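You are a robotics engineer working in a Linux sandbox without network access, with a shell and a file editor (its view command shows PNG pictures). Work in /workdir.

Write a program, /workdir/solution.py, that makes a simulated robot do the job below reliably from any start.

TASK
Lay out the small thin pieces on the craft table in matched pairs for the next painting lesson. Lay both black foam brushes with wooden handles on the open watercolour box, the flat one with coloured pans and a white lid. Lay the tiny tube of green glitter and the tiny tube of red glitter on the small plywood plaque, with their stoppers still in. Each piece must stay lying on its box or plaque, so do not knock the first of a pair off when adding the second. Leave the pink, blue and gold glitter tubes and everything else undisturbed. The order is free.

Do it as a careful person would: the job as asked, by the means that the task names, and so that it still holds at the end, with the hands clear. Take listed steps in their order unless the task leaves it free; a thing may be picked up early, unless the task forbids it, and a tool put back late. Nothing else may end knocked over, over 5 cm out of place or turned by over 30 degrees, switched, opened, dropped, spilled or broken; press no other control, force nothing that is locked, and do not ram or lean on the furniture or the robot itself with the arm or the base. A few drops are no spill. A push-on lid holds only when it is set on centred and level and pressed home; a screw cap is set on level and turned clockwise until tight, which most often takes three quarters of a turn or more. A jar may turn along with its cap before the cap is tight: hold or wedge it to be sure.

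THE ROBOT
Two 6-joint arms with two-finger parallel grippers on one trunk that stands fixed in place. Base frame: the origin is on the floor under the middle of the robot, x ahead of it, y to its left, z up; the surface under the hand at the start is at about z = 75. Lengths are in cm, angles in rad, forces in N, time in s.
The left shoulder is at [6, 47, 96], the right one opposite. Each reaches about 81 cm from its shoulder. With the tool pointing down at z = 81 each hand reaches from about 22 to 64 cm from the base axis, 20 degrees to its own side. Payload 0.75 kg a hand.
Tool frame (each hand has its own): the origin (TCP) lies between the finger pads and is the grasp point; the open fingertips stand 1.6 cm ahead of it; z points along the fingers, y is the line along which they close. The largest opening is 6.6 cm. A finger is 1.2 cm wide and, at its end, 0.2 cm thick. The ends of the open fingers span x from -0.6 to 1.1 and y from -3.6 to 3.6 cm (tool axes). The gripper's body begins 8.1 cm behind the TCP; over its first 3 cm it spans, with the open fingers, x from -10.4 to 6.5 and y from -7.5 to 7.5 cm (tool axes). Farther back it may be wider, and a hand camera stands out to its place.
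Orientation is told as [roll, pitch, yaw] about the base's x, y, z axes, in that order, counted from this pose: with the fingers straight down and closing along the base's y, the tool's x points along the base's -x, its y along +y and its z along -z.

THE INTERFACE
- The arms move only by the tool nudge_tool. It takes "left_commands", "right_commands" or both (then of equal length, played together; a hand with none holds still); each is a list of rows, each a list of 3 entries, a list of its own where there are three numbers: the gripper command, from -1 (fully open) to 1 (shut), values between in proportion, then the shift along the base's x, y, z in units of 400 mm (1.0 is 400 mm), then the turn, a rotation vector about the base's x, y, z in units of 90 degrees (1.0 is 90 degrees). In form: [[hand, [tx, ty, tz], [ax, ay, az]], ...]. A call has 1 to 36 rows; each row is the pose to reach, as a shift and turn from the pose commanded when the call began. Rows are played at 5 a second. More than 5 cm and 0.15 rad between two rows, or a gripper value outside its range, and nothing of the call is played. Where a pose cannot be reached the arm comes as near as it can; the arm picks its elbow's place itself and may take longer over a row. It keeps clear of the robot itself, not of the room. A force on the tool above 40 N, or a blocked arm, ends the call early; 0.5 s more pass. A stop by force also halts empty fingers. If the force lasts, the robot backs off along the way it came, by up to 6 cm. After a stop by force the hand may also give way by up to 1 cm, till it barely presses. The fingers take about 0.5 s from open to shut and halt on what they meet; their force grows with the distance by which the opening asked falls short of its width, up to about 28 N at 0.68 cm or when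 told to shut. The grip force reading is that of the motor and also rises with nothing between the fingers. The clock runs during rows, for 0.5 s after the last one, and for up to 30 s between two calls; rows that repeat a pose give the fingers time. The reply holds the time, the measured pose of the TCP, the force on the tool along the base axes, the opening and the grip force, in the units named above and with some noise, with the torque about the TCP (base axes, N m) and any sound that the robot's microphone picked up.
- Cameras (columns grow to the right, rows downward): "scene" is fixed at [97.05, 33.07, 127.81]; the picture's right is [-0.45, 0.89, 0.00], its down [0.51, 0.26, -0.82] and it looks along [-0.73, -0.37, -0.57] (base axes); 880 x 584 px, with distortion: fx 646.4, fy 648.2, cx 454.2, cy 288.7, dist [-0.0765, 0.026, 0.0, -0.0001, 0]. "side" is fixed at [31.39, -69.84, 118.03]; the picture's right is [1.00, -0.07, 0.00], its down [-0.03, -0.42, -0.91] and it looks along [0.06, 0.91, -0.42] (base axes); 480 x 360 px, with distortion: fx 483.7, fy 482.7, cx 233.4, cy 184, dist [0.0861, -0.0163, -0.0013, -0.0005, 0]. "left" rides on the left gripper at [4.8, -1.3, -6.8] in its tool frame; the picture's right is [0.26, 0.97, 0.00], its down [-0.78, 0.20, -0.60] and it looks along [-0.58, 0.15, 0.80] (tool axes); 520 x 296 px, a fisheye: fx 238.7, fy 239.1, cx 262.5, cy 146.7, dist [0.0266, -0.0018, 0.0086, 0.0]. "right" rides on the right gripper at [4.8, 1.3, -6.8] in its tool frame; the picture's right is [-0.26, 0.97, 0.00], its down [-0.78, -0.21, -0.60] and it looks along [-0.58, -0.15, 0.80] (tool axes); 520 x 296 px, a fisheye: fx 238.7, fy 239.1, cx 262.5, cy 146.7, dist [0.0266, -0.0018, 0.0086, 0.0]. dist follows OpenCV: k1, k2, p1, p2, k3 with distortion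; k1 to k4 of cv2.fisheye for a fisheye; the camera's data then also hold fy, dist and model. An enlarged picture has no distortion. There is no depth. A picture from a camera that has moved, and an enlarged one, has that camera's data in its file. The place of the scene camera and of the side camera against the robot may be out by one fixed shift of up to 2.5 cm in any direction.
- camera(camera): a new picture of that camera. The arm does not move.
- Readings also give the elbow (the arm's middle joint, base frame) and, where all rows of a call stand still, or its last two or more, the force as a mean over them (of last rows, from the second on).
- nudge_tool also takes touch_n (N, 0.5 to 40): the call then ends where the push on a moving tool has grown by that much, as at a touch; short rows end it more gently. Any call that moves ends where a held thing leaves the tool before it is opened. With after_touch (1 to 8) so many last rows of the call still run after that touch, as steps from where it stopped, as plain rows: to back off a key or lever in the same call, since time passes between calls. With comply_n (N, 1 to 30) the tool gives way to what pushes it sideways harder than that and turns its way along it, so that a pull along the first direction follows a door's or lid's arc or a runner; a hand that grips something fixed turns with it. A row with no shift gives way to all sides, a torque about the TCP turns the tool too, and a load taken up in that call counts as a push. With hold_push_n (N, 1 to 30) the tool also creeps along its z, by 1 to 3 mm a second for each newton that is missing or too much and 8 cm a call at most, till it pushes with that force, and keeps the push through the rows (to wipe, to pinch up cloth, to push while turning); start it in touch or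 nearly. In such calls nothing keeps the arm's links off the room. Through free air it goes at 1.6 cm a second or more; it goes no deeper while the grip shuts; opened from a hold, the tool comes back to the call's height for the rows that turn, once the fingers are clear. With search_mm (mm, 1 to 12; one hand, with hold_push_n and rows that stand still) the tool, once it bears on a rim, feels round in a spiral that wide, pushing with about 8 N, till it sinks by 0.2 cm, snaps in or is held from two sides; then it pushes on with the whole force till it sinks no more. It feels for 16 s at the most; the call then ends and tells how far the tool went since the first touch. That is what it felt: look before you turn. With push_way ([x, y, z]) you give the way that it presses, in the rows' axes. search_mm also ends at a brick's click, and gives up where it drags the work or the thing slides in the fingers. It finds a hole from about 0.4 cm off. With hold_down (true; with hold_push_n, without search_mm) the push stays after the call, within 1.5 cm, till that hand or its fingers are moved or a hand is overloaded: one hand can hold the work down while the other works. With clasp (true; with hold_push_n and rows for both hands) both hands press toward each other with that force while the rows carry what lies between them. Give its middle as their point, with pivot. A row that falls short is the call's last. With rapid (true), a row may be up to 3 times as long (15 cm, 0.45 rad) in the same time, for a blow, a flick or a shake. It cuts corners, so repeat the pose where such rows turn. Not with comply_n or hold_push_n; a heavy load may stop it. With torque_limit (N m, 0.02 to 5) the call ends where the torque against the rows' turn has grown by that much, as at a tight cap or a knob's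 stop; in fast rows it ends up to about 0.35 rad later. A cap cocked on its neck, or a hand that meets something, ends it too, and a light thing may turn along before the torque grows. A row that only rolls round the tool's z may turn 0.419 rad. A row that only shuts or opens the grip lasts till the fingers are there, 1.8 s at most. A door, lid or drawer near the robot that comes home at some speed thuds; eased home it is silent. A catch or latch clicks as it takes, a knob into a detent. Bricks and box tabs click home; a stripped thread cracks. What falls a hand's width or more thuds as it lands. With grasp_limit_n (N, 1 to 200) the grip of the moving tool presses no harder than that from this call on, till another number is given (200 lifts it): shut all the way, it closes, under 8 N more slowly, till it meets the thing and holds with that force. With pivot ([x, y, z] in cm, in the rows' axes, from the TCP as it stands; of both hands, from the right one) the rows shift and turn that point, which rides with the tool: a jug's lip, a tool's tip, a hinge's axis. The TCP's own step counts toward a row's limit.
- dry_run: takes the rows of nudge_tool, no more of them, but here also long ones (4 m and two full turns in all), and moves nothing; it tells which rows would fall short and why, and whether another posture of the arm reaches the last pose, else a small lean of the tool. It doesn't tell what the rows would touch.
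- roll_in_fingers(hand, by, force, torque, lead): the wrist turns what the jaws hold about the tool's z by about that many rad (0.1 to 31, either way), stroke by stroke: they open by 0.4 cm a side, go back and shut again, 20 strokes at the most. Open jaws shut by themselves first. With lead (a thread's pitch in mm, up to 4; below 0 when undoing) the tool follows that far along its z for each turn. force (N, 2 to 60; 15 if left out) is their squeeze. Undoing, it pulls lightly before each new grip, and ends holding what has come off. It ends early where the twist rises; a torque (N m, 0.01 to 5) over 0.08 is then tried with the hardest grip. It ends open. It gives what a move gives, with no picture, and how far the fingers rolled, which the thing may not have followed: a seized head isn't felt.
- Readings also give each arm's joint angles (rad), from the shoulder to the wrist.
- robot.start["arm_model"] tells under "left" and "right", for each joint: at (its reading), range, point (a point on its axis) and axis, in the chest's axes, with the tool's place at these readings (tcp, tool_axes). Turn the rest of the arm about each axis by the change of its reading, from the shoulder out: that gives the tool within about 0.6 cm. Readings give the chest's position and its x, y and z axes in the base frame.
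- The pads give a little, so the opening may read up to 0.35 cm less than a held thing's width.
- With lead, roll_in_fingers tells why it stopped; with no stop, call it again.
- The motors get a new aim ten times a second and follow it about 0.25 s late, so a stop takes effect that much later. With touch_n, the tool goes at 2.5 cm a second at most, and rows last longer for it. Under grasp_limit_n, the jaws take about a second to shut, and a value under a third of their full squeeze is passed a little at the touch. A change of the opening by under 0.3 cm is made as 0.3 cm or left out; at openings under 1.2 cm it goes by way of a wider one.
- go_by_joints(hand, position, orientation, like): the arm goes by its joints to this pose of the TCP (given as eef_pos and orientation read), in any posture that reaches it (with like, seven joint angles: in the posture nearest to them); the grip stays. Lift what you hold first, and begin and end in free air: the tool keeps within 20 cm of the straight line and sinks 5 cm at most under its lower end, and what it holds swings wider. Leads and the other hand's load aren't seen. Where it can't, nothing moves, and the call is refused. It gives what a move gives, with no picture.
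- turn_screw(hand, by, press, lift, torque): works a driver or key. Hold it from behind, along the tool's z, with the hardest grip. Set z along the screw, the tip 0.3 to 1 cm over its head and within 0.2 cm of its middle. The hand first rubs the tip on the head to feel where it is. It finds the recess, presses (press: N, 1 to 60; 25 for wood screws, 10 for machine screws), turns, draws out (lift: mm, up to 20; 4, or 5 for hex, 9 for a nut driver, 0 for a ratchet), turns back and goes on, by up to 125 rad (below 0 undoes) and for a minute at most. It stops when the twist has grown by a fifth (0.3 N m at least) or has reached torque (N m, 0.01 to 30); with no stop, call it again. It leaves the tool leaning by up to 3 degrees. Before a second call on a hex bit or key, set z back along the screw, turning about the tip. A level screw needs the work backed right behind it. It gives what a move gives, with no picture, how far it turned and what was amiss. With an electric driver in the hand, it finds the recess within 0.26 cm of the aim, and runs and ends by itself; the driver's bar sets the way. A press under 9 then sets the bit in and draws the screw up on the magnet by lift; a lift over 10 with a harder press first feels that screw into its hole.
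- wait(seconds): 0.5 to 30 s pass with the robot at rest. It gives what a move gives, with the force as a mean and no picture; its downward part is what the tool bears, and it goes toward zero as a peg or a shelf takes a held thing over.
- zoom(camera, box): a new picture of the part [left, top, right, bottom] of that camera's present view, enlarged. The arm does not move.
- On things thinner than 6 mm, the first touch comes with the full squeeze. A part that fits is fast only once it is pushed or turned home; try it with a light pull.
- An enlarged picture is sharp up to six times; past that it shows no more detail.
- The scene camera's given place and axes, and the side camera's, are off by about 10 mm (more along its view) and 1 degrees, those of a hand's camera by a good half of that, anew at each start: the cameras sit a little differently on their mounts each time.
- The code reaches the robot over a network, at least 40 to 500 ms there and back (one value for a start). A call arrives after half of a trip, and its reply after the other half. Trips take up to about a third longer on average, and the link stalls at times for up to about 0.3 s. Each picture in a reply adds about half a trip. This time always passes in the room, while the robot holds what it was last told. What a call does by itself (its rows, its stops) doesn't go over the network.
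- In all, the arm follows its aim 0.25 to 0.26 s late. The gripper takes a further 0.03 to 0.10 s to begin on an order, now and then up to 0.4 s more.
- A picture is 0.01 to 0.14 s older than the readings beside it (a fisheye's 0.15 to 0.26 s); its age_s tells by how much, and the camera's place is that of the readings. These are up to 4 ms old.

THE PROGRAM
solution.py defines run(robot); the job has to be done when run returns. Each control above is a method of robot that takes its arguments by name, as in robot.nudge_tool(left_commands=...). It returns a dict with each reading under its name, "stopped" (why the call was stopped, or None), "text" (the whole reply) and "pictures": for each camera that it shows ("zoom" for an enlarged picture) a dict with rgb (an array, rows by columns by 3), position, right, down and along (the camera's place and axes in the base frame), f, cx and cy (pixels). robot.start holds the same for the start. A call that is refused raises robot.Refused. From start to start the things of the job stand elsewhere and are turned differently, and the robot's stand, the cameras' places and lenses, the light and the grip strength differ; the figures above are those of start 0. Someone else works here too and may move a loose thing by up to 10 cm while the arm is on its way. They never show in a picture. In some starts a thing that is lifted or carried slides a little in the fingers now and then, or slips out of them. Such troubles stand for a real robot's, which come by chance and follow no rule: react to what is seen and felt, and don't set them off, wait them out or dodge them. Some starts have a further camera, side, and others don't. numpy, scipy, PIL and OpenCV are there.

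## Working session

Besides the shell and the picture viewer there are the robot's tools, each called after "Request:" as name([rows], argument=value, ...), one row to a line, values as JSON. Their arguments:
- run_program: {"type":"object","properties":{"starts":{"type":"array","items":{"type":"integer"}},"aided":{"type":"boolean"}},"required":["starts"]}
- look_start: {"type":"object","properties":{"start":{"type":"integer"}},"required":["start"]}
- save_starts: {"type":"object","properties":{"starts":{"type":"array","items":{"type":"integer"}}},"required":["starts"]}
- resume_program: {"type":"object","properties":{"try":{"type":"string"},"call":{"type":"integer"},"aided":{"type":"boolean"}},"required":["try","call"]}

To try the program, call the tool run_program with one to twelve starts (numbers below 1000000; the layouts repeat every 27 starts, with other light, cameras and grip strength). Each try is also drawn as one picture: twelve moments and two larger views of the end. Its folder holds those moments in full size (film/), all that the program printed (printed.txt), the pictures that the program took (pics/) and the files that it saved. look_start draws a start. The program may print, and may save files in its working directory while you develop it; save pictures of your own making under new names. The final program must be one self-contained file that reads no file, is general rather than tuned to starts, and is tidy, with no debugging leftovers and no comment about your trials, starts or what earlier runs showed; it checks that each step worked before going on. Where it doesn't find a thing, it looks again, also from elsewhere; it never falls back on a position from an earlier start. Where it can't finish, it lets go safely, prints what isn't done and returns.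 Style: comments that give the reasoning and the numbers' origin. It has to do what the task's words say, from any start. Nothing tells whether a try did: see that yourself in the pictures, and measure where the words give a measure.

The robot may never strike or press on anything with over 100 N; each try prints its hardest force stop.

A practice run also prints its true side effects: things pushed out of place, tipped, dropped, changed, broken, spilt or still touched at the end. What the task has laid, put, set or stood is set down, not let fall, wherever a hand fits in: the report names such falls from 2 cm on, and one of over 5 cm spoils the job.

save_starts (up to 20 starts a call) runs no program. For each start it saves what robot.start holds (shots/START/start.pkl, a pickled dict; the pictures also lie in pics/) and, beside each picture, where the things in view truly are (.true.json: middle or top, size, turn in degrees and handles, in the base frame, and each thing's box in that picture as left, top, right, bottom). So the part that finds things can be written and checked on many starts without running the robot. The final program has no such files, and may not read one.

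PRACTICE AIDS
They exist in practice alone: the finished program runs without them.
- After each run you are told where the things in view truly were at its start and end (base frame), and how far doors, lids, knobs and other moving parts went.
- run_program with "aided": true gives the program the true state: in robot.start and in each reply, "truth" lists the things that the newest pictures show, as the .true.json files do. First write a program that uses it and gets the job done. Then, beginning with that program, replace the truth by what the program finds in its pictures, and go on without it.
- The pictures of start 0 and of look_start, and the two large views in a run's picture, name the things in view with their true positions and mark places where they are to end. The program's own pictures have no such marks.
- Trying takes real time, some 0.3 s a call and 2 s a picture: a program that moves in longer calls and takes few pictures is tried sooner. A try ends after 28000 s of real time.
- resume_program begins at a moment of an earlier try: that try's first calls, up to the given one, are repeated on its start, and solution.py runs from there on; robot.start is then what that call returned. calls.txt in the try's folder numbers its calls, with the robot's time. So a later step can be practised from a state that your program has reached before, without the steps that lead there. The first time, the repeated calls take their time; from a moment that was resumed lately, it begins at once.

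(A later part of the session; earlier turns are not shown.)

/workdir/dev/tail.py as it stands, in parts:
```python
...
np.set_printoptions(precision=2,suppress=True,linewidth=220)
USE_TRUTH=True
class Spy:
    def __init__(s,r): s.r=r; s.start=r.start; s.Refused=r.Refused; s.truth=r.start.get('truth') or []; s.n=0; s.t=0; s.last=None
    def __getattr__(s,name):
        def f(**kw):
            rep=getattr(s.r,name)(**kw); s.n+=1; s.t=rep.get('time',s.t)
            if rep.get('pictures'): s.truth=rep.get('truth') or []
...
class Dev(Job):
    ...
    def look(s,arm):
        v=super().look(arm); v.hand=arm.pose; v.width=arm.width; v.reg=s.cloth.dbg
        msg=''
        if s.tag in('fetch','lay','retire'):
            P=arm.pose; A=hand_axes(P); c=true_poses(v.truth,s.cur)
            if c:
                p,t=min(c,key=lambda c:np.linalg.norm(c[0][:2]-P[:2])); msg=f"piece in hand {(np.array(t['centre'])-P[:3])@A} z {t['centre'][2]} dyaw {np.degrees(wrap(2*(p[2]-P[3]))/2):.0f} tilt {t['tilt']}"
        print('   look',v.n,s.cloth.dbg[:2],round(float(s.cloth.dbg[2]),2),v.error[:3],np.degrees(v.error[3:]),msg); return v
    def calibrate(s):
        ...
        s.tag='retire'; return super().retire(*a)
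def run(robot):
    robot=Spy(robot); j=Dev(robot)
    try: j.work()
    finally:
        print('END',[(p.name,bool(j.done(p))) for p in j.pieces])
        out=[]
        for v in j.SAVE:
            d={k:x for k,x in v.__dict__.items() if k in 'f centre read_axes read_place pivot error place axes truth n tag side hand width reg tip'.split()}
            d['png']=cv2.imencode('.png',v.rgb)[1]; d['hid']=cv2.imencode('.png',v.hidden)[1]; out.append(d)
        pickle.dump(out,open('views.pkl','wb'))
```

Request:
run_program(starts=[2,17,24], aided=true)

```text
start 2: the program ran to its end; ended at 206 s after 113 calls; force stops 0; side effects: none; picture: runs/008_start2/film.png
truly, at the start (base frame, cm): foam brush middle [26.1, 1.3, 75.6], turned -59.0 degrees; paint box middle [45.2, 5.6, 75.8], turned 87.0 degrees; foam brush middle [34.2, 25.2, 75.6], turned 85.0 degrees; glitter tube middle [30.6, -10.1, 75.6], turned -170.0 degrees; plywood plaque middle [48.6, -22.7, 75.3], turned 16.0 degrees; glitter tube middle [29.7, -20.1, 75.6], turned 165.0 degrees; lemon yellow marker cap middle [58.0, -25.7, 83.8], turned -175.0 degrees; grey marker cap middle [59.3, -28.6, 84.5], turned -116.0 degrees; white marker cap middle [58.7, -23.1, 83.9], turned 165.0 degrees; royal blue marker cap middle [61.5, -26.4, 85.8], turned 3.0 degrees; bunny tail middle [55.4, -32.7, 79.9], turned -180.0 degrees; cotton boll middle [54.8, -31.2, 79.1], turned -180.0 degrees; mint marker cap middle [60.6, -30.2, 84.2], turned -126.0 degrees; lilac marker cap middle [61.9, -27.6, 85.8], turned 160.0 degrees; statice sprig middle [54.1, -35.1, 79.3], turned 180.0 degrees; small cotton boll middle [53.7, -34.1, 78.8], turned 180.0 degrees
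truly, at the end (base frame, cm): foam brush middle [50.5, 5.2, 77.1], turned -94.0 degrees; paint box middle [45.2, 5.6, 75.8], turned 87.0 degrees; foam brush middle [46.9, 5.4, 77.0], turned 87.0 degrees; glitter tube middle [47.1, -24.4, 76.2], turned -129.0 degrees; plywood plaque middle [48.5, -22.8, 75.3], turned 16.0 degrees; glitter tube middle [48.8, -21.7, 76.2], turned -124.0 degrees; white paint jar lid middle [48.0, 37.0, 79.7], turned -90.0 degrees; white paint jar middle [48.0, 37.0, 77.5], turned -90.0 degrees; sponge middle [47.5, 24.0, 76.6]; pink paint jar lid middle [48.0, 45.0, 79.7], turned -90.0 degrees; stopper middle [49.0, -25.6, 76.3], turned -129.0 degrees; statice sprig middle [54.1, -35.1, 79.3], turned 180.0 degrees; small cotton boll middle [53.7, -34.1, 78.8], turned 180.0 degrees; bunny tail middle [55.4, -32.7, 79.9], turned -180.0 degrees; cotton boll middle [54.8, -31.2, 79.1], turned -180.0 degrees; seed head middle [55.6, -35.4, 79.4], turned 180.0 degrees
4  0.3   0.41] [50.2   5.23  4.66 76.45  0.01] 0.34
   go l True [31.32  8.12 83.19] err [ 0.03  0.09 -0.25] [-0.   -0.03  0.18] F 15 w 2.79
   look 93 (534, np.int64(485)) 0.01 [-0.3  -0.03  0.39] [-3.09  1.2   3.91] piece in hand [ 1.42 -0.39  7.22] z 75.6 dyaw -1 tilt 0
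   go l True [31.32  8.12 78.69] err [-0.14  0.11 -0.27] [-0.28 -0.22  0.28] F 6 w 2.79
   look 95 (391, np.int64(356)) 0.01 [-0.32 -0.13  0.41] [-3.11  1.26  3.89] piece in hand [0.63 0.14 2.78] z 75.6 dyaw 0 tilt 0
   go l True [31.32  8.12 76.69] err [-0.02  0.03 -0.16] [0.28 0.11 0.1 ] F 6 w 2.79
   look 97 (324, np.int64(292)) 0.01 [-0.28 -0.13  0.39] [-3.1   1.26  3.94] piece in hand [ 0.47 -0.03  0.86] z 75.6 dyaw -0 tilt 0
   go l True [31.32  8.12 75.19] err [-0.04  0.08 -0.  ] [-0.07  0.18  0.09] F 7 w 2.79
   look 99 (159, np.int64(148)) 0.01 [-0.31 -0.12  0.4 ] [-3.05  1.06  3.98] piece in hand [ 0.19 -0.   -0.44] z 75.6 dyaw 0 tilt 0
grasp [ 0.    0.   -0.14  0.21  0.44] 0.81
   go l True [50.33  4.95 79.3 ] err [0.03 0.02 0.22] [-0.16  0.08  0.01] F 22 w 0.8
   look 102 (87, np.int64(76)) 0.09 [-0.31  0.19  0.32] [-3.88  1.17  2.81] piece in hand [ 0.15  0.18 -0.45] z 79.9 dyaw 0 tilt 19
   go l True [50.33  4.95 78.17] err [0.09 0.01 0.14] [-0.04 -0.08 -0.13] F 24 w 0.8
   look 105 (110, np.int64(86)) 0.08 [-0.3   0.17  0.26] [-3.86  1.1   2.71] piece in hand [ 0.09  0.16 -0.56] z 78.8 dyaw 1 tilt 19
   go l True [50.33  4.95 77.17] err [ 0.06 -0.03  0.07] [ 0.04  0.09 -0.1 ] F 6 w 0.8
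   look 107 (37, np.int64(31)) 0.09 [-0.3   0.17  0.28] [-3.98  1.14  2.68] piece in hand [ 0.22  0.14 -0.45] z 77.7 dyaw 1 tilt 19
lay True
   go l True [50.31  5.   78.54] err [-0.02 -0.07 -0.11] [0.02 0.06 0.12] F 9 w 1.69
   go l True [50.31  5.   84.  ] err [-0.1  -0.18 -0.04] [-0.36 -0.2   0.13] F 11 w 1.69
   look 111 (299, np.int64(253)) 0.03 [-0.37  0.14  0.24] [-3.95  1.39  2.51] piece in hand [ 1.34 -1.88  6.44] z 77.1 dyaw -0 tilt 5
   go l True [34. 32. 92.] err [-0.07  0.05  0.08] [-0.05 -0.09 -0.42] F 15 w 1.69
   MOVED first foam brush [31.1   8.4  -0.91] [50.5   5.2  -1.64] call 113
survey 113 205.9 [('waterc', array([45.2 ,  5.6 ,  1.52])), ('plaque', array([ 48.5 , -22.8 ,   0.28])), ('red gl', array([ 48.8 , -21.7 ,  -0.59])), ('green ', array([ 47.1 , -24.4 ,  -0.56])), ('first ', array([50.5 ,  5.2 , -1.64])), ('second', array([46.9 ,  5.4 ,  1.52]))]
END [('red glitter tube', True), ('green glitter tube', True), ('first foam brush', True), ('second foam brush', True)]

start 17: the program ran to its end; ended at 290 s after 141 calls; force stops 0; side effects: none; picture: runs/008_start17/film.png
truly, at the start (base frame, cm): foam brush middle [36.4, -1.4, 75.6], turned 138.0 degrees; paint box middle [54.2, -4.5, 75.8], turned -8.0 degrees; foam brush middle [40.1, 16.0, 75.6], turned 10.0 degrees; glitter tube middle [40.6, -15.1, 75.6], turned -170.0 degrees; plywood plaque middle [55.7, -23.4, 75.3], turned -55.0 degrees; glitter tube middle [39.7, -25.2, 75.6], turned 165.0 degrees; stopper middle [39.3, -27.4, 75.7], turned 165.0 degrees; stopper middle [41.2, -17.3, 75.7], turned -170.0 degrees; sponge middle [57.5, 19.0, 76.6]; lemon yellow marker cap middle [68.0, -30.7, 83.8], turned -175.0 degrees; small cotton boll middle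 [63.7, -39.1, 78.8], turned 180.0 degrees; cotton boll middle [64.8, -36.3, 79.1], turned 180.0 degrees; statice sprig middle [64.1, -40.1, 79.3], turned 180.0 degrees; white marker cap middle [68.7, -28.1, 83.9], turned 165.0 degrees; bunny tail middle [65.4, -37.7, 79.9], turned 180.0 degrees; grey marker cap middle [69.3, -33.6, 84.5], turned -116.0 degrees
truly, at the end (base frame, cm): foam brush middle [53.7, -10.2, 77.1], turned -9.0 degrees; paint box middle [54.2, -4.6, 75.8], turned -8.0 degrees; foam brush middle [54.5, -7.5, 77.0], turned 172.0 degrees; glitter tube middle [54.7, -24.8, 76.2], turned -106.0 degrees; plywood plaque middle [55.7, -23.4, 75.3], turned -55.0 degrees; glitter tube middle [55.0, -22.0, 76.2], turned -106.0 degrees; white paint jar lid middle [58.0, 32.0, 79.7], turned -90.0 degrees; pink paint jar lid middle [58.0, 40.0, 79.7], turned -90.0 degrees; white paint jar middle [58.0, 32.0, 77.5], turned -90.0 degrees; stopper middle [56.9, -25.2, 76.3], turned -106.0 degrees; pink paint jar middle [58.0, 40.0, 77.5], turned -90.0 degrees; stopper middle [57.3, -22.4, 76.3], turned -106.0 degrees; sponge middle [57.5, 19.0, 76.6]; small cotton boll middle [63.7, -39.1, 78.8], turned 180.0 degrees; statice sprig middle [64.1, -40.1, 79.3], turned 180.0 degrees; cotton boll middle [64.8, -36.3, 79.1], turned 180.0 degrees
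 [ 3.14  0.   -0.42  0.3   0.3 ] [54.22 -6.94  2.98 76.45  0.01] 0.23
   go r True [34.01 -0.65 83.32] err [-0.03 -0.09 -0.26] [ 0.03 -0.46  0.46] F 18 w 2.78
   look 121 (408, np.int64(375)) 0.02 [ 0.17  0.13 -0.04] [-0.83  0.68 -0.04] piece in hand [2.66 0.   6.94] z 75.6 dyaw -0 tilt 1
   go r True [34.01 -0.65 78.82] err [ 0.01 -0.12 -0.11] [ 0.09 -0.4   0.42] F 7 w 2.78
   look 123 (210, np.int64(195)) 0.02 [ 0.18  0.14 -0.  ] [-0.87  0.65 -0.04] piece in hand [1.02 0.1  3.  ] z 75.6 dyaw -0 tilt 1
   go r True [34.01 -0.65 76.82] err [ 0.05 -0.04 -0.09] [ 0.11 -0.03  0.27] F 6 w 2.78
   look 125 (138, np.int64(120)) 0.02 [ 0.17  0.14 -0.02] [-0.81  0.68 -0.01] piece in hand [0.28 0.06 1.1 ] z 75.6 dyaw -0 tilt 1
   go r True [34.01 -0.65 75.32] err [ 0.2  -0.16  0.03] [-0.47 -0.19  0.12] F 8 w 2.78
   look 127 (9, 0) 0.0 [ 0.17  0.14 -0.02] [-0.81  0.68 -0.01] piece in hand [-0.3   0.26 -0.14] z 75.6 dyaw 0 tilt 1
grasp [ 3.14  0.   -0.42  0.25  0.29] 0.78
   go r True [54.09 -6.86 79.3 ] err [0.02 0.05 0.01] [0.13 0.36 0.44] F 23 w 0.78
   look 130 (324, np.int64(280)) 0.02 [0.23 0.12 0.  ] [-0.7   0.46 -0.23] piece in hand [-0.87 -0.49  0.07] z 79.5 dyaw 0 tilt 13
   go r True [54.09 -6.86 78.19] err [0.15 0.38 0.48] [ 0.23  0.94 -0.04] F 6 w 0.78
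   look 133 (269, np.int64(238)) 0.04 [0.28 0.08 0.03] [-0.68  0.58 -0.29] piece in hand [-0.74 -0.53  0.06] z 78.8 dyaw 1 tilt 14
   go r True [54.09 -6.86 77.19] err [-0.08  0.16  0.1 ] [ 0.2   0.2  -0.01] F 8 w 0.78
   look 135 (130, np.int64(122)) 0.05 [0.25 0.1  0.02] [-0.65  0.6  -0.28] piece in hand [-0.74 -0.47  0.08] z 77.4 dyaw 1 tilt 13
lay True
   go r True [53.96 -6.73 78.76] err [-0.27 -0.   -0.35] [ 0.21 -0.3   0.63] F 20 w 1.7
   go r True [53.96 -6.73 84.  ] err [-0.11  0.13 -0.13] [ 0.1  -0.23  0.32] F 9 w 1.7
   look 139 (525, np.int64(438)) 0.01 [ 0.22  0.11 -0.04] [-0.69  0.61 -0.32] piece in hand [ 1.86 -2.29  6.24] z 77.0 dyaw 1 tilt 1
   go r True [ 34. -32.  92.] err [-0.02 -0.03  0.01] [-0.6  -0.01 -0.82] F 15 w 1.7
   MOVED second foam brush [34.1  -0.5  -2.09] [54.5 -7.5  3. ] call 141
survey 141 289.5 [('waterc', array([54.2 , -4.6 , -0.14])), ('plaque', array([ 55.7 , -23.4 ,  -0.96])), ('red gl', array([ 55.  , -22.  ,  -0.17])), ('green ', array([ 54.7 , -24.8 ,  -0.18])), ('first ', array([ 53.7 , -10.2 ,  -0.16])), ('second', array([54.5, -7.5,  3. ]))]
END [('red glitter tube', True), ('green glitter tube', True), ('first foam brush', True), ('second foam brush', True)]

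start 24: the program ran to its end; ended at 232 s after 115 calls; force stops 0; side effects: none; picture: runs/008_start24/film.png
truly, at the start (base frame, cm): foam brush middle [22.1, -6.1, 75.6], turned 93.0 degrees; paint box middle [44.0, 1.0, 75.8], turned -90.0 degrees; foam brush middle [31.8, 7.1, 75.6], turned -96.0 degrees; glitter tube middle [30.6, -15.1, 75.6], turned -170.0 degrees; plywood plaque middle [42.5, -14.8, 75.3], turned -177.0 degrees; glitter tube middle [29.7, -25.2, 75.6], turned 165.0 degrees; sponge middle [47.5, 19.0, 76.6]; stopper middle [29.3, -27.4, 75.7], turned 165.0 degrees; white paint jar lid middle [48.0, 32.0, 79.7], turned -90.0 degrees; lemon yellow marker cap middle [58.0, -30.7, 83.8], turned -175.0 degrees; stopper middle [31.2, -17.3, 75.7], turned -170.0 degrees; stopper middle [62.2, 10.5, 76.0], turned -57.0 degrees; white marker cap middle [58.7, -28.1, 83.9], turned 165.0 degrees; grey marker cap middle [59.3, -33.6, 84.5], turned -116.0 degrees; small cotton boll middle [53.7, -39.1, 78.8], turned 180.0 degrees; bunny tail middle [55.4, -37.7, 79.9], turned 180.0 degrees
truly, at the end (base frame, cm): foam brush middle [39.2, 0.9, 77.0], turned -88.0 degrees; paint box middle [44.0, 1.0, 75.8], turned -90.0 degrees; foam brush middle [42.4, 0.7, 77.1], turned 90.0 degrees; glitter tube middle [41.9, -14.9, 76.2], turned -175.0 degrees; plywood plaque middle [42.5, -14.8, 75.3], turned -177.0 degrees; glitter tube middle [44.7, -14.2, 76.2], turned -168.0 degrees; white paint jar lid middle [48.0, 32.0, 79.7], turned -90.0 degrees; pink paint jar lid middle [48.0, 40.0, 79.7], turned -90.0 degrees; white paint jar middle [48.0, 32.0, 77.5], turned -90.0 degrees; pink paint jar middle [48.0, 40.0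, 77.5], turned -90.0 degrees; stopper middle [42.4, -17.1, 76.3], turned -175.0 degrees; small cotton boll middle [53.7, -39.1, 78.8], turned 180.0 degrees; statice sprig middle [54.1, -40.1, 79.3], turned 180.0 degrees; cotton boll middle [54.8, -36.3, 79.1], turned 180.0 degrees; lemon yellow marker cap middle [58.0, -30.7, 83.8], turned -175.0 degrees; bunny tail middle [55.4, -37.7, 79.9], turned 180.0 degrees
7 0.28 0.3  0.07] [39.1   0.7   4.71 76.45  0.01] 0.0
   go r True [22.07 -5.82 83.54] err [-0.04  0.09 -0.13] [-0.01  0.38 -0.01] F 23 w 2.79
   look 94 (695, np.int64(651)) 0.02 [-0.27  0.47  0.09] [0.42 0.38 1.06] piece in hand [-1.69 -1.5   7.52] z 75.6 dyaw -0 tilt 0
   go r True [22.07 -5.82 79.04] err [-0.04  0.06 -0.02] [0.22 0.26 0.03] F 8 w 2.79
   look 96 (499, np.int64(461)) 0.01 [-0.27  0.52  0.09] [0.4  0.37 1.1 ] piece in hand [-0.54 -0.66  3.33] z 75.6 dyaw -0 tilt 0
   go r True [22.07 -5.82 77.04] err [-0.05  0.09 -0.02] [0.14 0.24 0.1 ] F 8 w 2.79
   look 98 (401, np.int64(370)) 0.01 [-0.29  0.53  0.1 ] [0.41 0.4  1.11] piece in hand [-0.02 -0.32  1.44] z 75.6 dyaw -0 tilt 0
   go r True [22.07 -5.82 75.54] err [0.   0.08 0.04] [ 0.28 -0.04 -0.1 ] F 9 w 2.79
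   look 100 (267, np.int64(248)) 0.01 [-0.27  0.54  0.1 ] [0.41 0.34 1.12] piece in hand [0.36 0.02 0.09] z 75.6 dyaw -0 tilt 0
grasp [0.   0.17 0.28 0.32 0.16] 0.77
   go r True [39.1   0.43 79.3 ] err [-0.   -0.1   0.08] [ 0.09 -0.18  0.6 ] F 26 w 0.77
   look 104 (515, np.int64(474)) 0.01 [-0.26  0.09  0.08] [ 0.41 -0.61  1.06] piece in hand [ 0.17  0.09 -0.11] z 79.5 dyaw -0 tilt 9
   go r True [39.1   0.43 78.21] err [-0.05 -0.08 -0.12] [-0.07 -0.28  0.32] F 24 w 0.77
   look 107 (414, np.int64(386)) 0.01 [-0.3   0.08  0.05] [ 0.47 -0.62  1.03] piece in hand [ 0.21  0.18 -0.18] z 78.3 dyaw 0 tilt 10
   go r True [39.1   0.43 77.21] err [0.07 0.28 0.35] [-0.52 -0.16  1.19] F 6 w 0.77
   look 109 (365, np.int64(340)) 0.01 [-0.29  0.09  0.07] [ 0.47 -0.63  1.08] piece in hand [ 0.14  0.12 -0.17] z 77.8 dyaw -1 tilt 10
lay True
   go r True [39.2   0.68 79.05] err [-0.21  0.1  -0.05] [ 0.3  -0.38  0.23] F 10 w 1.67
   go r True [39.2   0.68 84.  ] err [-0.19  0.02  0.06] [-0.2  -0.28  0.12] F 10 w 1.67
   look 113 (794, np.int64(752)) 0.01 [-0.27  0.03  0.02] [ 0.4  -0.6   1.04] piece in hand [-1.84  0.22  6.77] z 77.0 dyaw 3 tilt 0
   go r True [ 34. -32.  92.] err [ 0.07 -0.01  0.24] [-0.45 -0.28 -0.08] F 14 w 1.67
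   MOVED first foam brush [22.1  -6.1   1.62] [39.2   0.9  -1.54] call 115
survey 115 231.9 [('waterc', array([44.  ,  1.  , -1.57])), ('plaque', array([ 42.5 , -14.8 ,  -3.09])), ('red gl', array([ 44.7 , -14.2 ,  -1.36])), ('green ', array([ 41.9 , -14.9 ,  -1.35])), ('first ', array([39.2 ,  0.9 , -1.54])), ('second', array([42.4 ,  0.7 ,  1.57]))]
END [('red glitter tube', True), ('green glitter tube', True), ('first foam brush', True), ('second foam brush', True)]
```

```bash
cd /workdir; ls runs | tail -3; cat runs/008_start2/printed.txt
```

```text
008_start17
008_start2
008_start24
   go l True [34. 32. 92.] err [-0.09  0.01  0.17] [-0.17 -0.11 -0.11] F 16 w 6.59
   go r True [ 34. -32.  92.] err [ 0.1  -0.02  0.05] [0. 0. 0.] F 17 w 6.59
   go l True [31.  8. 92.] err [ 0.03  0.04 -0.07] [0.29 0.11 0.11] F 18 w 6.59
   go l True [47. 12. 92.] err [ 0.02 -0.1   0.08] [-0.11  0.    0.  ] F 27 w 6.59
   go l True [34. 32. 92.] err [-0.13 -0.02  0.18] [-0.11 -0.11 -0.11] F 14 w 6.59
   go r True [31. -8. 92.] err [-0.08 -0.12 -0.17] [-0.17 -0.29  0.4 ] F 21 w 6.59
   go r True [ 47. -12.  92.] err [-0.16 -0.04  0.08] [ 0.11  0.   -0.11] F 32 w 6.59
   go r True [ 34. -32.  92.] err [ 0.08 -0.06 -0.05] [ 0.23  0.11 -0.34] F 17 w 6.59
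cal [587, 365, 530, 453, 404, 577, 436] [ 1.21 -0.17 -0.6  -0.    0.    0.  ] [array([-0.63,  0.27, -0.19]), array([-0.3 , -0.65,  0.98])]
survey 16 22.2 [('waterc', array([45.2 ,  5.6 ,  1.52])), ('plaque', array([ 48.6 , -22.7 ,   0.28])), ('red gl', array([ 29.7 , -20.1 ,  -1.74])), ('green ', array([ 30.6, -10.1,  -1.4])), ('first ', array([26.1 ,  1.3 , -1.03])), ('second', array([34.2 , 25.2 ,  1.48]))]
PLAN red glitter tube right 4.4 [3.14 0.   0.42 0.   0.3 ] [ 48.77 -21.51   5.78  75.6    0.55] 0.0
   go r True [ 29.68 -20.22  83.32] err [-0.11  0.07 -0.06] [-0.2   0.04  0.3 ] F 17 w 2.8
   look 18 (424, np.int64(376)) 0.01 [ 0.11  0.08 -0.  ] [-0.4   1.4   3.47] piece in hand [-3.24 -0.39  7.  ] z 75.6 dyaw 1 tilt 89
   go r True [ 29.68 -20.22  78.82] err [-0.04  0.05 -0.16] [-0.3   0.13  0.17] F 7 w 2.8
   look 20 (466, np.int64(413)) 0.02 [0.14 0.07 0.02] [-0.52  1.39  3.54] piece in hand [-1.34 -0.03  2.78] z 75.6 dyaw 0 tilt 89
   go r True [ 29.68 -20.22  76.82] err [-0.01 -0.01 -0.11] [ 0.2  -0.11 -0.  ] F 7 w 2.8
   look 22 (549, np.int64(507)) 0.01 [0.14 0.04 0.02] [-0.59  1.45  3.57] piece in hand [-0.6  -0.    0.95] z 75.6 dyaw -0 tilt 89
   go r True [ 29.68 -20.22  75.32] err [-0.07 -0.08 -0.06] [0.31 0.04 0.19] F 7 w 2.8
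   look 24 (511, np.int64(478)) 0.01 [0.13 0.05 0.01] [-0.56  1.43  3.58] piece in hand [-0.04 -0.07 -0.41] z 75.6 dyaw -0 tilt 89
grasp [3.14 0.   0.42 0.04 0.39] 1.09
   go r True [ 48.95 -21.61  79.3 ] err [-0.21 -0.23 -0.14] [-0.11  0.6  -0.  ] F 10 w 1.08
   look 27 (345, np.int64(281)) 0.02 [-0.08  0.11 -0.  ] [-2.25  1.07  3.22] piece in hand [-0.03  0.14 -0.4 ] z 79.5 dyaw 1 tilt 88
   go r True [ 48.95 -21.61  76.95] err [0.14 0.02 0.06] [-0.23 -0.45  0.29] F 6 w 1.08
   look 30 (328, np.int64(273)) 0.02 [-0.1   0.08  0.02] [-2.25  1.09  3.47] piece in hand [ 0.02  0.06 -0.4 ] z 77.4 dyaw -1 tilt 88
   go r True [ 48.95 -21.61  75.95] err [ 0.11 -0.03  0.08] [ 0.01 -0.07  0.15] F 15 w 1.08
   look 32 (302, np.int64(250)) 0.02 [-0.14  0.12 -0.01] [-2.3   0.99  3.45] piece in hand [ 0.07  0.05 -0.42] z 76.4 dyaw 0 tilt 88
lay True
   go r True [ 49.08 -21.58  77.51] err [ 0.15 -0.02  0.07] [-0.09  0.05 -0.17] F 9 w 1.97
   go r True [ 49.08 -21.58  84.  ] err [-0.06  0.03  0.15] [-0.21 -0.16  0.01] F 10 w 1.97
   look 36 (518, np.int64(450)) 0.01 [-0.11  0.14 -0.06] [-2.39  1.02  3.37] piece in hand [-3.37  0.17  7.14] z 76.2 dyaw 0 tilt 89
   go r True [ 34. -32.  92.] err [ 0.17 -0.1   0.25] [ 0.2   0.11 -0.42] F 16 w 1.97
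   MOVED red glitter tube [ 29.7  -20.1   -1.74] [ 48.9  -21.6   -0.59] call 38
survey 38 72.0 [('waterc', array([45.2 ,  5.6 ,  1.52])), ('plaque', array([ 48.6 , -22.7 ,   0.28])), ('red gl', array([ 48.9 , -21.6 ,  -0.59])), ('green ', array([ 30.6, -10.1,  -1.4])), ('first ', array([26.1 ,  1.3 , -1.03])), ('second', array([34.2 , 25.2 ,  1.48]))]
PLAN green glitter tube right 1.7 [3.14 0.   0.42 0.   0.3 ] [ 47.17 -24.17  -0.59  75.6    0.21] 0.0
   go r True [ 30.62 -10.22  83.32] err [-0.04 -0.05  0.13] [-0.04 -0.24 -0.  ] F 20 w 2.79
   look 40 (811, np.int64(739)) 0.01 [ 0.12  0.12 -0.03] [-1.11  1.27  3.44] piece in hand [-3.25  0.2   7.19] z 75.6 dyaw 8 tilt 89
   go r True [ 30.64 -10.22  78.82] err [-0.02  0.19 -0.04] [-0.1  -0.05  0.05] F 8 w 2.79
   look 42 (728, np.int64(687)) 0.01 [ 0.12  0.09 -0.  ] [-1.36  1.25  3.41] piece in hand [-1.29  0.03  2.94] z 75.6 dyaw 0 tilt 89
   go r True [ 30.64 -10.22  76.82] err [0.05 0.05 0.01] [-0.01 -0.    0.18] F 7 w 2.79
   look 44 (668, np.int64(621)) 0.01 [ 0.13  0.11 -0.01] [-1.3   1.32  3.46] piece in hand [-0.57  0.08  1.09] z 75.6 dyaw -0 tilt 89
   go r True [ 30.64 -10.22  75.32] err [ 0.1  -0.01 -0.  ] [-0.02 -0.12 -0.  ] F 6 w 2.79
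   look 46 (657, np.int64(619)) 0.01 [0.13 0.06 0.01] [-1.31  1.24  3.49] piece in hand [-0.09  0.09 -0.33] z 75.6 dyaw -0 tilt 89
grasp [ 3.14 -0.01  0.42  0.16  0.33] 1.09
   go r True [ 47.41 -24.34  79.3 ] err [-0.03 -0.04  0.01] [ 0.1  -0.25 -0.08] F 19 w 1.08
   look 49 (479, np.int64(408)) 0.02 [-0.09  0.16  0.04] [-2.24  1.23  3.43] piece in hand [-0.16  0.13 -0.47] z 79.7 dyaw -0 tilt 88
   go r True [ 47.41 -24.34  76.99] err [-0.06 -0.14 -0.19] [-0.07  0.33  0.07] F 5 w 1.08
   look 52 (433, np.int64(363)) 0.02 [-0.09  0.15  0.03] [-2.17  1.19  3.47] piece in hand [-0.19  0.13 -0.42] z 77.1 dyaw -0 tilt 89
   go r True [ 47.41 -24.34  75.99] err [ 0.02 -0.05 -0.13] [ 0.14 -0.01 -0.05] F 15 w 1.08
   look 54 (462, np.int64(410)) 0.01 [-0.14  0.1   0.  ] [-2.25  1.19  3.49] piece in hand [-0.14  0.05 -0.46] z 76.2 dyaw -1 tilt 89
lay True
   go r True [ 47.46 -24.38  77.36] err [0.11 0.02 0.01] [-0.02 -0.21 -0.05] F 10 w 1.97
   go r True [ 47.46 -24.38  84.  ] err [-0.03 -0.16  0.1 ] [-0.27 -0.06 -0.1 ] F 10 w 1.97
   look 58 (660, np.int64(554)) 0.01 [-0.13  0.14 -0.04] [-2.31  1.13  3.42] piece in hand [-3.51  0.11  7.04] z 76.2 dyaw 2 tilt 89
   go r True [ 34. -32.  92.] err [ 0.05 -0.11  0.16] [ 0.25  0.18 -0.3 ] F 17 w 1.97
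   MOVED green glitter tube [ 30.6  -10.1   -1.26] [ 47.1  -24.4   -0.56] call 60
survey 60 114.5 [('waterc', array([45.2 ,  5.6 ,  1.52])), ('plaque', array([ 48.5 , -22.8 ,   0.28])), ('red gl', array([ 48.8 , -21.7 ,  -0.59])), ('green ', array([ 47.1 , -24.4 ,  -0.56])), ('first ', array([26.1 ,  1.3 , -1.03])), ('second', array([34.2 , 25.2 ,  1.48]))]
PLAN second foam brush left 3.8 [0.   0.   0.28 0.3  0.36] [46.75  5.52  1.52 76.45  0.  ] -0.11
   go l True [34.22 25.4  83.26] err [-0.15  0.18 -0.32] [ 0.12  0.36 -0.29] F 7 w 2.8
   look 62 (405, np.int64(381)) 0.02 [0.18 0.25 0.34] [-2.36  0.24  4.26] piece in hand [-1.2   0.24  7.31] z 75.6 dyaw -2 tilt 1
   go l True [34.22 25.4  78.76] err [-0.22  0.07 -0.25] [-0.23  0.32 -0.11] F 7 w 2.8
   look 64 (365, np.int64(345)) 0.01 [0.32 0.34 0.32] [-1.95 -0.02  4.57] piece in hand [-0.43 -0.1   2.88] z 75.6 dyaw -0 tilt 1
   go l True [34.22 25.4  76.76] err [-0.22  0.01 -0.17] [-0.1   0.34  0.02] F 8 w 2.8
   look 66 (501, np.int64(487)) 0.01 [0.35 0.38 0.29] [-1.73 -0.06  4.69] piece in hand [-0.03 -0.2   0.98] z 75.6 dyaw -0 tilt 1
   go l True [34.22 25.4  75.26] err [-0.27  0.1  -0.02] [ 0.09  0.5  -0.31] F 13 w 2.74
   look 68 (373, np.int64(358)) 0.01 [0.38 0.42 0.25] [-1.56 -0.09  4.73] piece in hand [ 0.42 -0.26 -0.3 ] z 75.6 dyaw -0 tilt 1
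grasp [0.   0.   0.28 0.38 0.42] 0.78
   go l True [46.81  5.79 79.3 ] err [ 0.16 -0.11  0.36] [ 0.37 -0.32  0.41] F 22 w 0.78
   look 71 (407, np.int64(380)) 0.02 [0.12 0.26 0.58] [-3.05  1.24  3.49] piece in hand [ 0.43 -0.05 -0.29] z 80.4 dyaw -0 tilt 6
   go l True [46.81  5.79 77.9 ] err [ 0.06 -0.04  0.13] [ 0.11 -0.11  0.31] F 7 w 0.78
   look 74 (288, np.int64(257)) 0.02 [0.12 0.28 0.56] [-3.15  1.23  3.58] piece in hand [ 0.37  0.   -0.31] z 78.4 dyaw -0 tilt 7
   go l True [46.81  5.79 76.9 ] err [ 0.05 -0.07  0.07] [-0.   -0.27 -0.1 ] F 20 w 0.78
   look 76 (193, np.int64(169)) 0.02 [0.11 0.28 0.56] [-3.1   1.22  3.58] piece in hand [ 0.39 -0.01 -0.23] z 77.3 dyaw 0 tilt 7
lay True
   go l True [46.88  5.67 78.48] err [-0.08 -0.11 -0.02] [ 0.05  0.   -0.06] F 9 w 1.69
   go l True [46.88  5.67 84.  ] err [-0.02  0.01 -0.  ] [-0.11 -0.06 -0.05] F 9 w 1.69
   look 80 (619, np.int64(569)) 0.02 [0.01 0.27 0.54] [-3.19  1.31  3.23] piece in hand [-1.61  0.68  6.76] z 77.0 dyaw 0 tilt 1
   go l True [34. 32. 92.] err [-0.05 -0.06  0.22] [-0.09 -0.36 -0.39] F 15 w 1.69
   MOVED second foam brush [34.2  25.2   1.48] [46.9   5.4   1.52] call 82
survey 82 154.4 [('waterc', array([45.2 ,  5.6 ,  1.52])), ('plaque', array([ 48.5 , -22.8 ,   0.28])), ('red gl', array([ 48.8 , -21.7 ,  -0.59])), ('green ', array([ 47.1 , -24.4 ,  -0.56])), ('first ', array([26.1 ,  1.3 , -1.03])), ('second', array([46.9 ,  5.4 ,  1.52]))]
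PLAN first foam brush left 6.1 [0.   0.   0.   0.3  0.48] [50.26  6.53  4.66 76.45  0.53] 0.34
   go l True [26.25  1.04 83.12] err [-0.18 -0.09 -0.07] [ 0.06 -0.19  0.39] F 21 w 2.79
   look 84 (637, np.int64(586)) 0.02 [-0.51 -0.2   0.44] [-2.98  1.96  3.21] piece in hand [0.31 0.97 7.35] z 75.6 dyaw -0 tilt 0
   go l True [26.25  1.04 78.62] err [-0.05  0.13 -0.09] [ 0.04 -0.19  0.38] F 5 w 2.79
   look 86 (479, np.int64(447)) 0.01 [-0.54 -0.23  0.5 ] [-3.08  1.78  3.43] piece in hand [3.64 7.98 2.99] z 75.6 dyaw 7 tilt 0
   MOVED first foam brush [26.1   1.3  -1.03] [31.1   8.4  -0.91] call 86
grasp None 2.79
   go l True [26.18  1.14 80.09] err [ 0.17 -0.01 -0.03] [-0.17  0.23 -0.12] F 9 w 2.79
   go l True [26.18  1.14 84.  ] err [ 0.12 -0.01 -0.01] [-0.11  0.23 -0.18] F 8 w 2.79
   look 89 (736, np.int64(671)) 0.01 [-0.52 -0.15  0.37] [-2.99  2.    3.15] piece in hand [3.68 7.79 8.27] z 75.6 dyaw 7 tilt 0
   go l True [34. 32. 92.] err [-0.11  0.04  0.2 ] [-0.04 -0.07 -0.38] F 14 w 2.79
   MOVED first foam brush [26.1   1.3  -1.03] [31.1   8.4  -0.91] call 91
survey 91 170.8 [('waterc', array([45.2 ,  5.6 ,  1.52])), ('plaque', array([ 48.5 , -22.8 ,   0.28])), ('red gl', array([ 48.8 , -21.7 ,  -0.59])), ('green ', array([ 47.1 , -24.4 ,  -0.56])), ('first ', array([31.1 ,  8.4 , -0.91])), ('second', array([46.9 ,  5.4 ,  1.52]))]
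PLAN first foam brush left 3.3 [ 0.    0.   -0.14  0.3   0.41] [50.2   5.23  4.66 76.45  0.01] 0.34
   go l True [31.32  8.12 83.19] err [ 0.03  0.09 -0.25] [-0.   -0.03  0.18] F 15 w 2.79
   look 93 (534, np.int64(485)) 0.01 [-0.3  -0.03  0.39] [-3.09  1.2   3.91] piece in hand [ 1.42 -0.39  7.22] z 75.6 dyaw -1 tilt 0
   go l True [31.32  8.12 78.69] err [-0.14  0.11 -0.27] [-0.28 -0.22  0.28] F 6 w 2.79
   look 95 (391, np.int64(356)) 0.01 [-0.32 -0.13  0.41] [-3.11  1.26  3.89] piece in hand [0.63 0.14 2.78] z 75.6 dyaw 0 tilt 0
   go l True [31.32  8.12 76.69] err [-0.02  0.03 -0.16] [0.28 0.11 0.1 ] F 6 w 2.79
   look 97 (324, np.int64(292)) 0.01 [-0.28 -0.13  0.39] [-3.1   1.26  3.94] piece in hand [ 0.47 -0.03  0.86] z 75.6 dyaw -0 tilt 0
   go l True [31.32  8.12 75.19] err [-0.04  0.08 -0.  ] [-0.07  0.18  0.09] F 7 w 2.79
   look 99 (159, np.int64(148)) 0.01 [-0.31 -0.12  0.4 ] [-3.05  1.06  3.98] piece in hand [ 0.19 -0.   -0.44] z 75.6 dyaw 0 tilt 0
grasp [ 0.    0.   -0.14  0.21  0.44] 0.81
   go l True [50.33  4.95 79.3 ] err [0.03 0.02 0.22] [-0.16  0.08  0.01] F 22 w 0.8
   look 102 (87, np.int64(76)) 0.09 [-0.31  0.19  0.32] [-3.88  1.17  2.81] piece in hand [ 0.15  0.18 -0.45] z 79.9 dyaw 0 tilt 19
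   go l True [50.33  4.95 78.17] err [0.09 0.01 0.14] [-0.04 -0.08 -0.13] F 24 w 0.8
   look 105 (110, np.int64(86)) 0.08 [-0.3   0.17  0.26] [-3.86  1.1   2.71] piece in hand [ 0.09  0.16 -0.56] z 78.8 dyaw 1 tilt 19
   go l True [50.33  4.95 77.17] err [ 0.06 -0.03  0.07] [ 0.04  0.09 -0.1 ] F 6 w 0.8
   look 107 (37, np.int64(31)) 0.09 [-0.3   0.17  0.28] [-3.98  1.14  2.68] piece in hand [ 0.22  0.14 -0.45] z 77.7 dyaw 1 tilt 19
lay True
   go l True [50.31  5.   78.54] err [-0.02 -0.07 -0.11] [0.02 0.06 0.12] F 9 w 1.69
   go l True [50.31  5.   84.  ] err [-0.1  -0.18 -0.04] [-0.36 -0.2   0.13] F 11 w 1.69
   look 111 (299, np.int64(253)) 0.03 [-0.37  0.14  0.24] [-3.95  1.39  2.51] piece in hand [ 1.34 -1.88  6.44] z 77.1 dyaw -0 tilt 5
   go l True [34. 32. 92.] err [-0.07  0.05  0.08] [-0.05 -0.09 -0.42] F 15 w 1.69
   MOVED first foam brush [31.1   8.4  -0.91] [50.5   5.2  -1.64] call 113
survey 113 205.9 [('waterc', array([45.2 ,  5.6 ,  1.52])), ('plaque', array([ 48.5 , -22.8 ,   0.28])), ('red gl', array([ 48.8 , -21.7 ,  -0.59])), ('green ', array([ 47.1 , -24.4 ,  -0.56])), ('first ', array([50.5 ,  5.2 , -1.64])), ('second', array([46.9 ,  5.4 ,  1.52]))]
END [('red glitter tube', True), ('green glitter tube', True), ('first foam brush', True), ('second foam brush', True)]
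```

```bash
cd /workdir; grep -E "^cal|PLAN|look|grasp|MOVED|STOP|SOUND" runs/008_start17/printed.txt | sed 's/np.int64//; s/piece in hand//' | cut -c1-150 | awk 'NR<2 || NR>22'
```

```text
cal [579, 449, 607, 523, 423, 524, 555] [ 1.14  1.56 -0.65 -0.   -0.01  0.  ] [array([-0.43, -0.23, -0.15]), array([0.17, 0.49, 0.98])]
   MOVED red glitter tube [ 39.7  -25.2   -1.75] [ 55.   -22.    -0.17] call 62
PLAN first foam brush right 5.3 [ 0.    0.   -0.42  0.3   0.3 ] [53.53 -9.3  -0.14 76.45  0.  ] 0.11
   look 64 (527, (488)) 0.01 [-0.02  0.15  0.16] [-0.85  0.87  0.2 ]  [3.67 0.13 7.19] z 75.6 dyaw -1 tilt 0
   look 66 (423, (387)) 0.01 [-0.    0.17  0.16] [-0.81  0.86  0.23]  [1.78 0.09 2.79] z 75.6 dyaw -0 tilt 0
   look 68 (235, (215)) 0.01 [-0.01  0.18  0.15] [-0.85  0.86  0.28]  [0.99 0.06 0.94] z 75.6 dyaw -0 tilt 0
   look 70 (9, 0) 0.0 [-0.01  0.18  0.15] [-0.85  0.86  0.28]  [ 0.39 -0.12 -0.47] z 75.6 dyaw -0 tilt 0
grasp [ 0.    0.   -0.42  0.4   0.29] 0.78
   look 74 (76, (70)) 0.05 [0.27 0.13 0.04] [-0.73  0.67 -0.42]  [-0.09 -0.48 -0.26] z 79.2 dyaw 0 tilt 6
   look 77 (96, (68)) 0.04 [0.28 0.03 0.03] [-0.48  0.67 -0.18]  [-0.06 -0.49 -0.32] z 78.1 dyaw -1 tilt 6
   look 79 (19, (10)) 0.05 [0.28 0.03 0.03] [-0.48  0.67 -0.18]  [-0.1  -0.47 -0.32] z 77.3 dyaw -0 tilt 4
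   look 83 (434, (364)) 0.01 [ 0.25  0.13 -0.01] [-0.67  0.57 -0.37]  [ 2.69 -1.22  6.25] z 77.1 dyaw 0 tilt 5
   MOVED first foam brush [36.4  -1.4   2.41] [ 53.7  -10.2   -0.16] call 85
PLAN second foam brush left 10.8 [ 3.14  0.   -0.14  0.3   0.41] [34.    0.    2.09 75.    0.25] 0.0
   look 88 (659, (603)) 0.01 [-0.66 -0.14  0.05] [-4.27 -0.03  3.5 ]  [0.94 0.25 7.35] z 75.6 dyaw -1 tilt 1
   look 90 (389, (363)) 0.01 [-0.62 -0.13  0.01] [-4.15 -0.09  3.76]  [-0.46 -5.32  3.  ] z 75.6 dyaw -3 tilt 1
   MOVED second foam brush [40.1  16.    0.17] [38.6  21.2   0.12] call 90
grasp None 2.81
   look 93 (747, (690)) 0.01 [-0.69 -0.16  0.08] [-4.33  0.09  3.39]  [ 0.37 -5.3   8.49] z 75.6 dyaw -3 tilt 1
   MOVED second foam brush [40.1  16.    0.17] [38.6  21.2   0.12] call 96
PLAN second foam brush left 10.1 [3.14 0.   0.14 0.3  0.41] [34.    0.    4.19 75.    0.25] -0.11
   look 99 (734, (692)) 0.02 [-0.8  -0.03 -0.03] [-4.51  0.19  3.38]  [-0.95  0.05  7.03] z 75.6 dyaw 1 tilt 1
   look 101 (565, (532)) 0.01 [-0.76  0.02 -0.06] [-4.4   0.09  3.61]  [-0.7   0.11  2.81] z 75.6 dyaw -0 tilt 1
   look 103 (414, (395)) 0.01 [-0.75  0.06 -0.08] [-4.36  0.03  3.73]  [-0.48  0.04  1.01] z 75.6 dyaw -0 tilt 1
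   look 105 (313, (294)) 0.01 [-0.75  0.07 -0.09] [-4.29  0.03  3.8 ]  [-0.29  0.03 -0.45] z 75.6 dyaw -0 tilt 1
grasp [ 3.14 -0.    0.14  0.27  0.51] 0.81
   look 109 (564, (527)) 0.01 [-0.46 -0.19  0.32] [-3.53  1.16  3.37]  [ 0.02 -0.25 -0.09] z 80.1 dyaw -2 tilt 14
   look 111 (423, (398)) 0.03 [-0.34 -0.21  0.41] [-3.72  1.01  3.65]  [-0.01 -0.07  0.09] z 76.6 dyaw -1 tilt 11
   look 113 (289, (275)) 0.03 [-0.38 -0.17  0.31] [-3.5   1.04  3.64]  [ 0.07 -0.25 -0.25] z 75.6 dyaw 0 tilt 0
   look 117 (890, (826)) 0.01 [-0.53 -0.19  0.36] [-3.61  1.27  3.11]  [-1.27  0.71  8.33] z 75.6 dyaw 1 tilt 1
   MOVED second foam brush [38.6  21.2   0.12] [34.1  -0.5  -2.09] call 119
PLAN second foam brush right 3.4 [ 3.14  0.   -0.42  0.3   0.3 ] [54.22 -6.94  2.98 76.45  0.01] 0.23
   look 121 (408, (375)) 0.02 [ 0.17  0.13 -0.04] [-0.83  0.68 -0.04]  [2.66 0.   6.94] z 75.6 dyaw -0 tilt 1
   look 123 (210, (195)) 0.02 [ 0.18  0.14 -0.  ] [-0.87  0.65 -0.04]  [1.02 0.1  3.  ] z 75.6 dyaw -0 tilt 1
   look 125 (138, (120)) 0.02 [ 0.17  0.14 -0.02] [-0.81  0.68 -0.01]  [0.28 0.06 1.1 ] z 75.6 dyaw -0 tilt 1
   look 127 (9, 0) 0.0 [ 0.17  0.14 -0.02] [-0.81  0.68 -0.01]  [-0.3   0.26 -0.14] z 75.6 dyaw 0 tilt 1
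grasp [ 3.14  0.   -0.42  0.25  0.29] 0.78
   look 130 (324, (280)) 0.02 [0.23 0.12 0.  ] [-0.7   0.46 -0.23]  [-0.87 -0.49  0.07] z 79.5 dyaw 0 tilt 13
   look 133 (269, (238)) 0.04 [0.28 0.08 0.03] [-0.68  0.58 -0.29]  [-0.74 -0.53  0.06] z 78.8 dyaw 1 tilt 14
   look 135 (130, (122)) 0.05 [0.25 0.1  0.02] [-0.65  0.6  -0.28]  [-0.74 -0.47  0.08] z 77.4 dyaw 1 tilt 13
   look 139 (525, (438)) 0.01 [ 0.22  0.11 -0.04] [-0.69  0.61 -0.32]  [ 1.86 -2.29  6.24] z 77.0 dyaw 1 tilt 1
   MOVED second foam brush [34.1  -0.5  -2.09] [54.5 -7.5  3. ] call 141
```

```bash
cd /workdir; python - <<'EOF'
p='dev/tail.py'; s=open(p).read()
s=s.replace("USE_TRUTH=True\n","USE_TRUTH=True\nsay=print; LOGF=[]\ndef print(*a):\n    if not LOGF: LOGF.append(open('log.txt','w'))\n    say(*a,file=LOGF[0],flush=True)\n")
s=s.replace("def run(robot):\n    robot=Spy","def run(robot):\n    LOGF.clear(); robot=Spy")
s=s.replace("s.cloth.dbg[:2],","[int(x) for x in s.cloth.dbg[:2]],")
open(p,'w').write(s)
EOF
cat dev/p1.py dev/p2.py dev/p3.py dev/p4.py dev/tail.py > solution.py; python -c "import solution"
```

```text
(no output)
```

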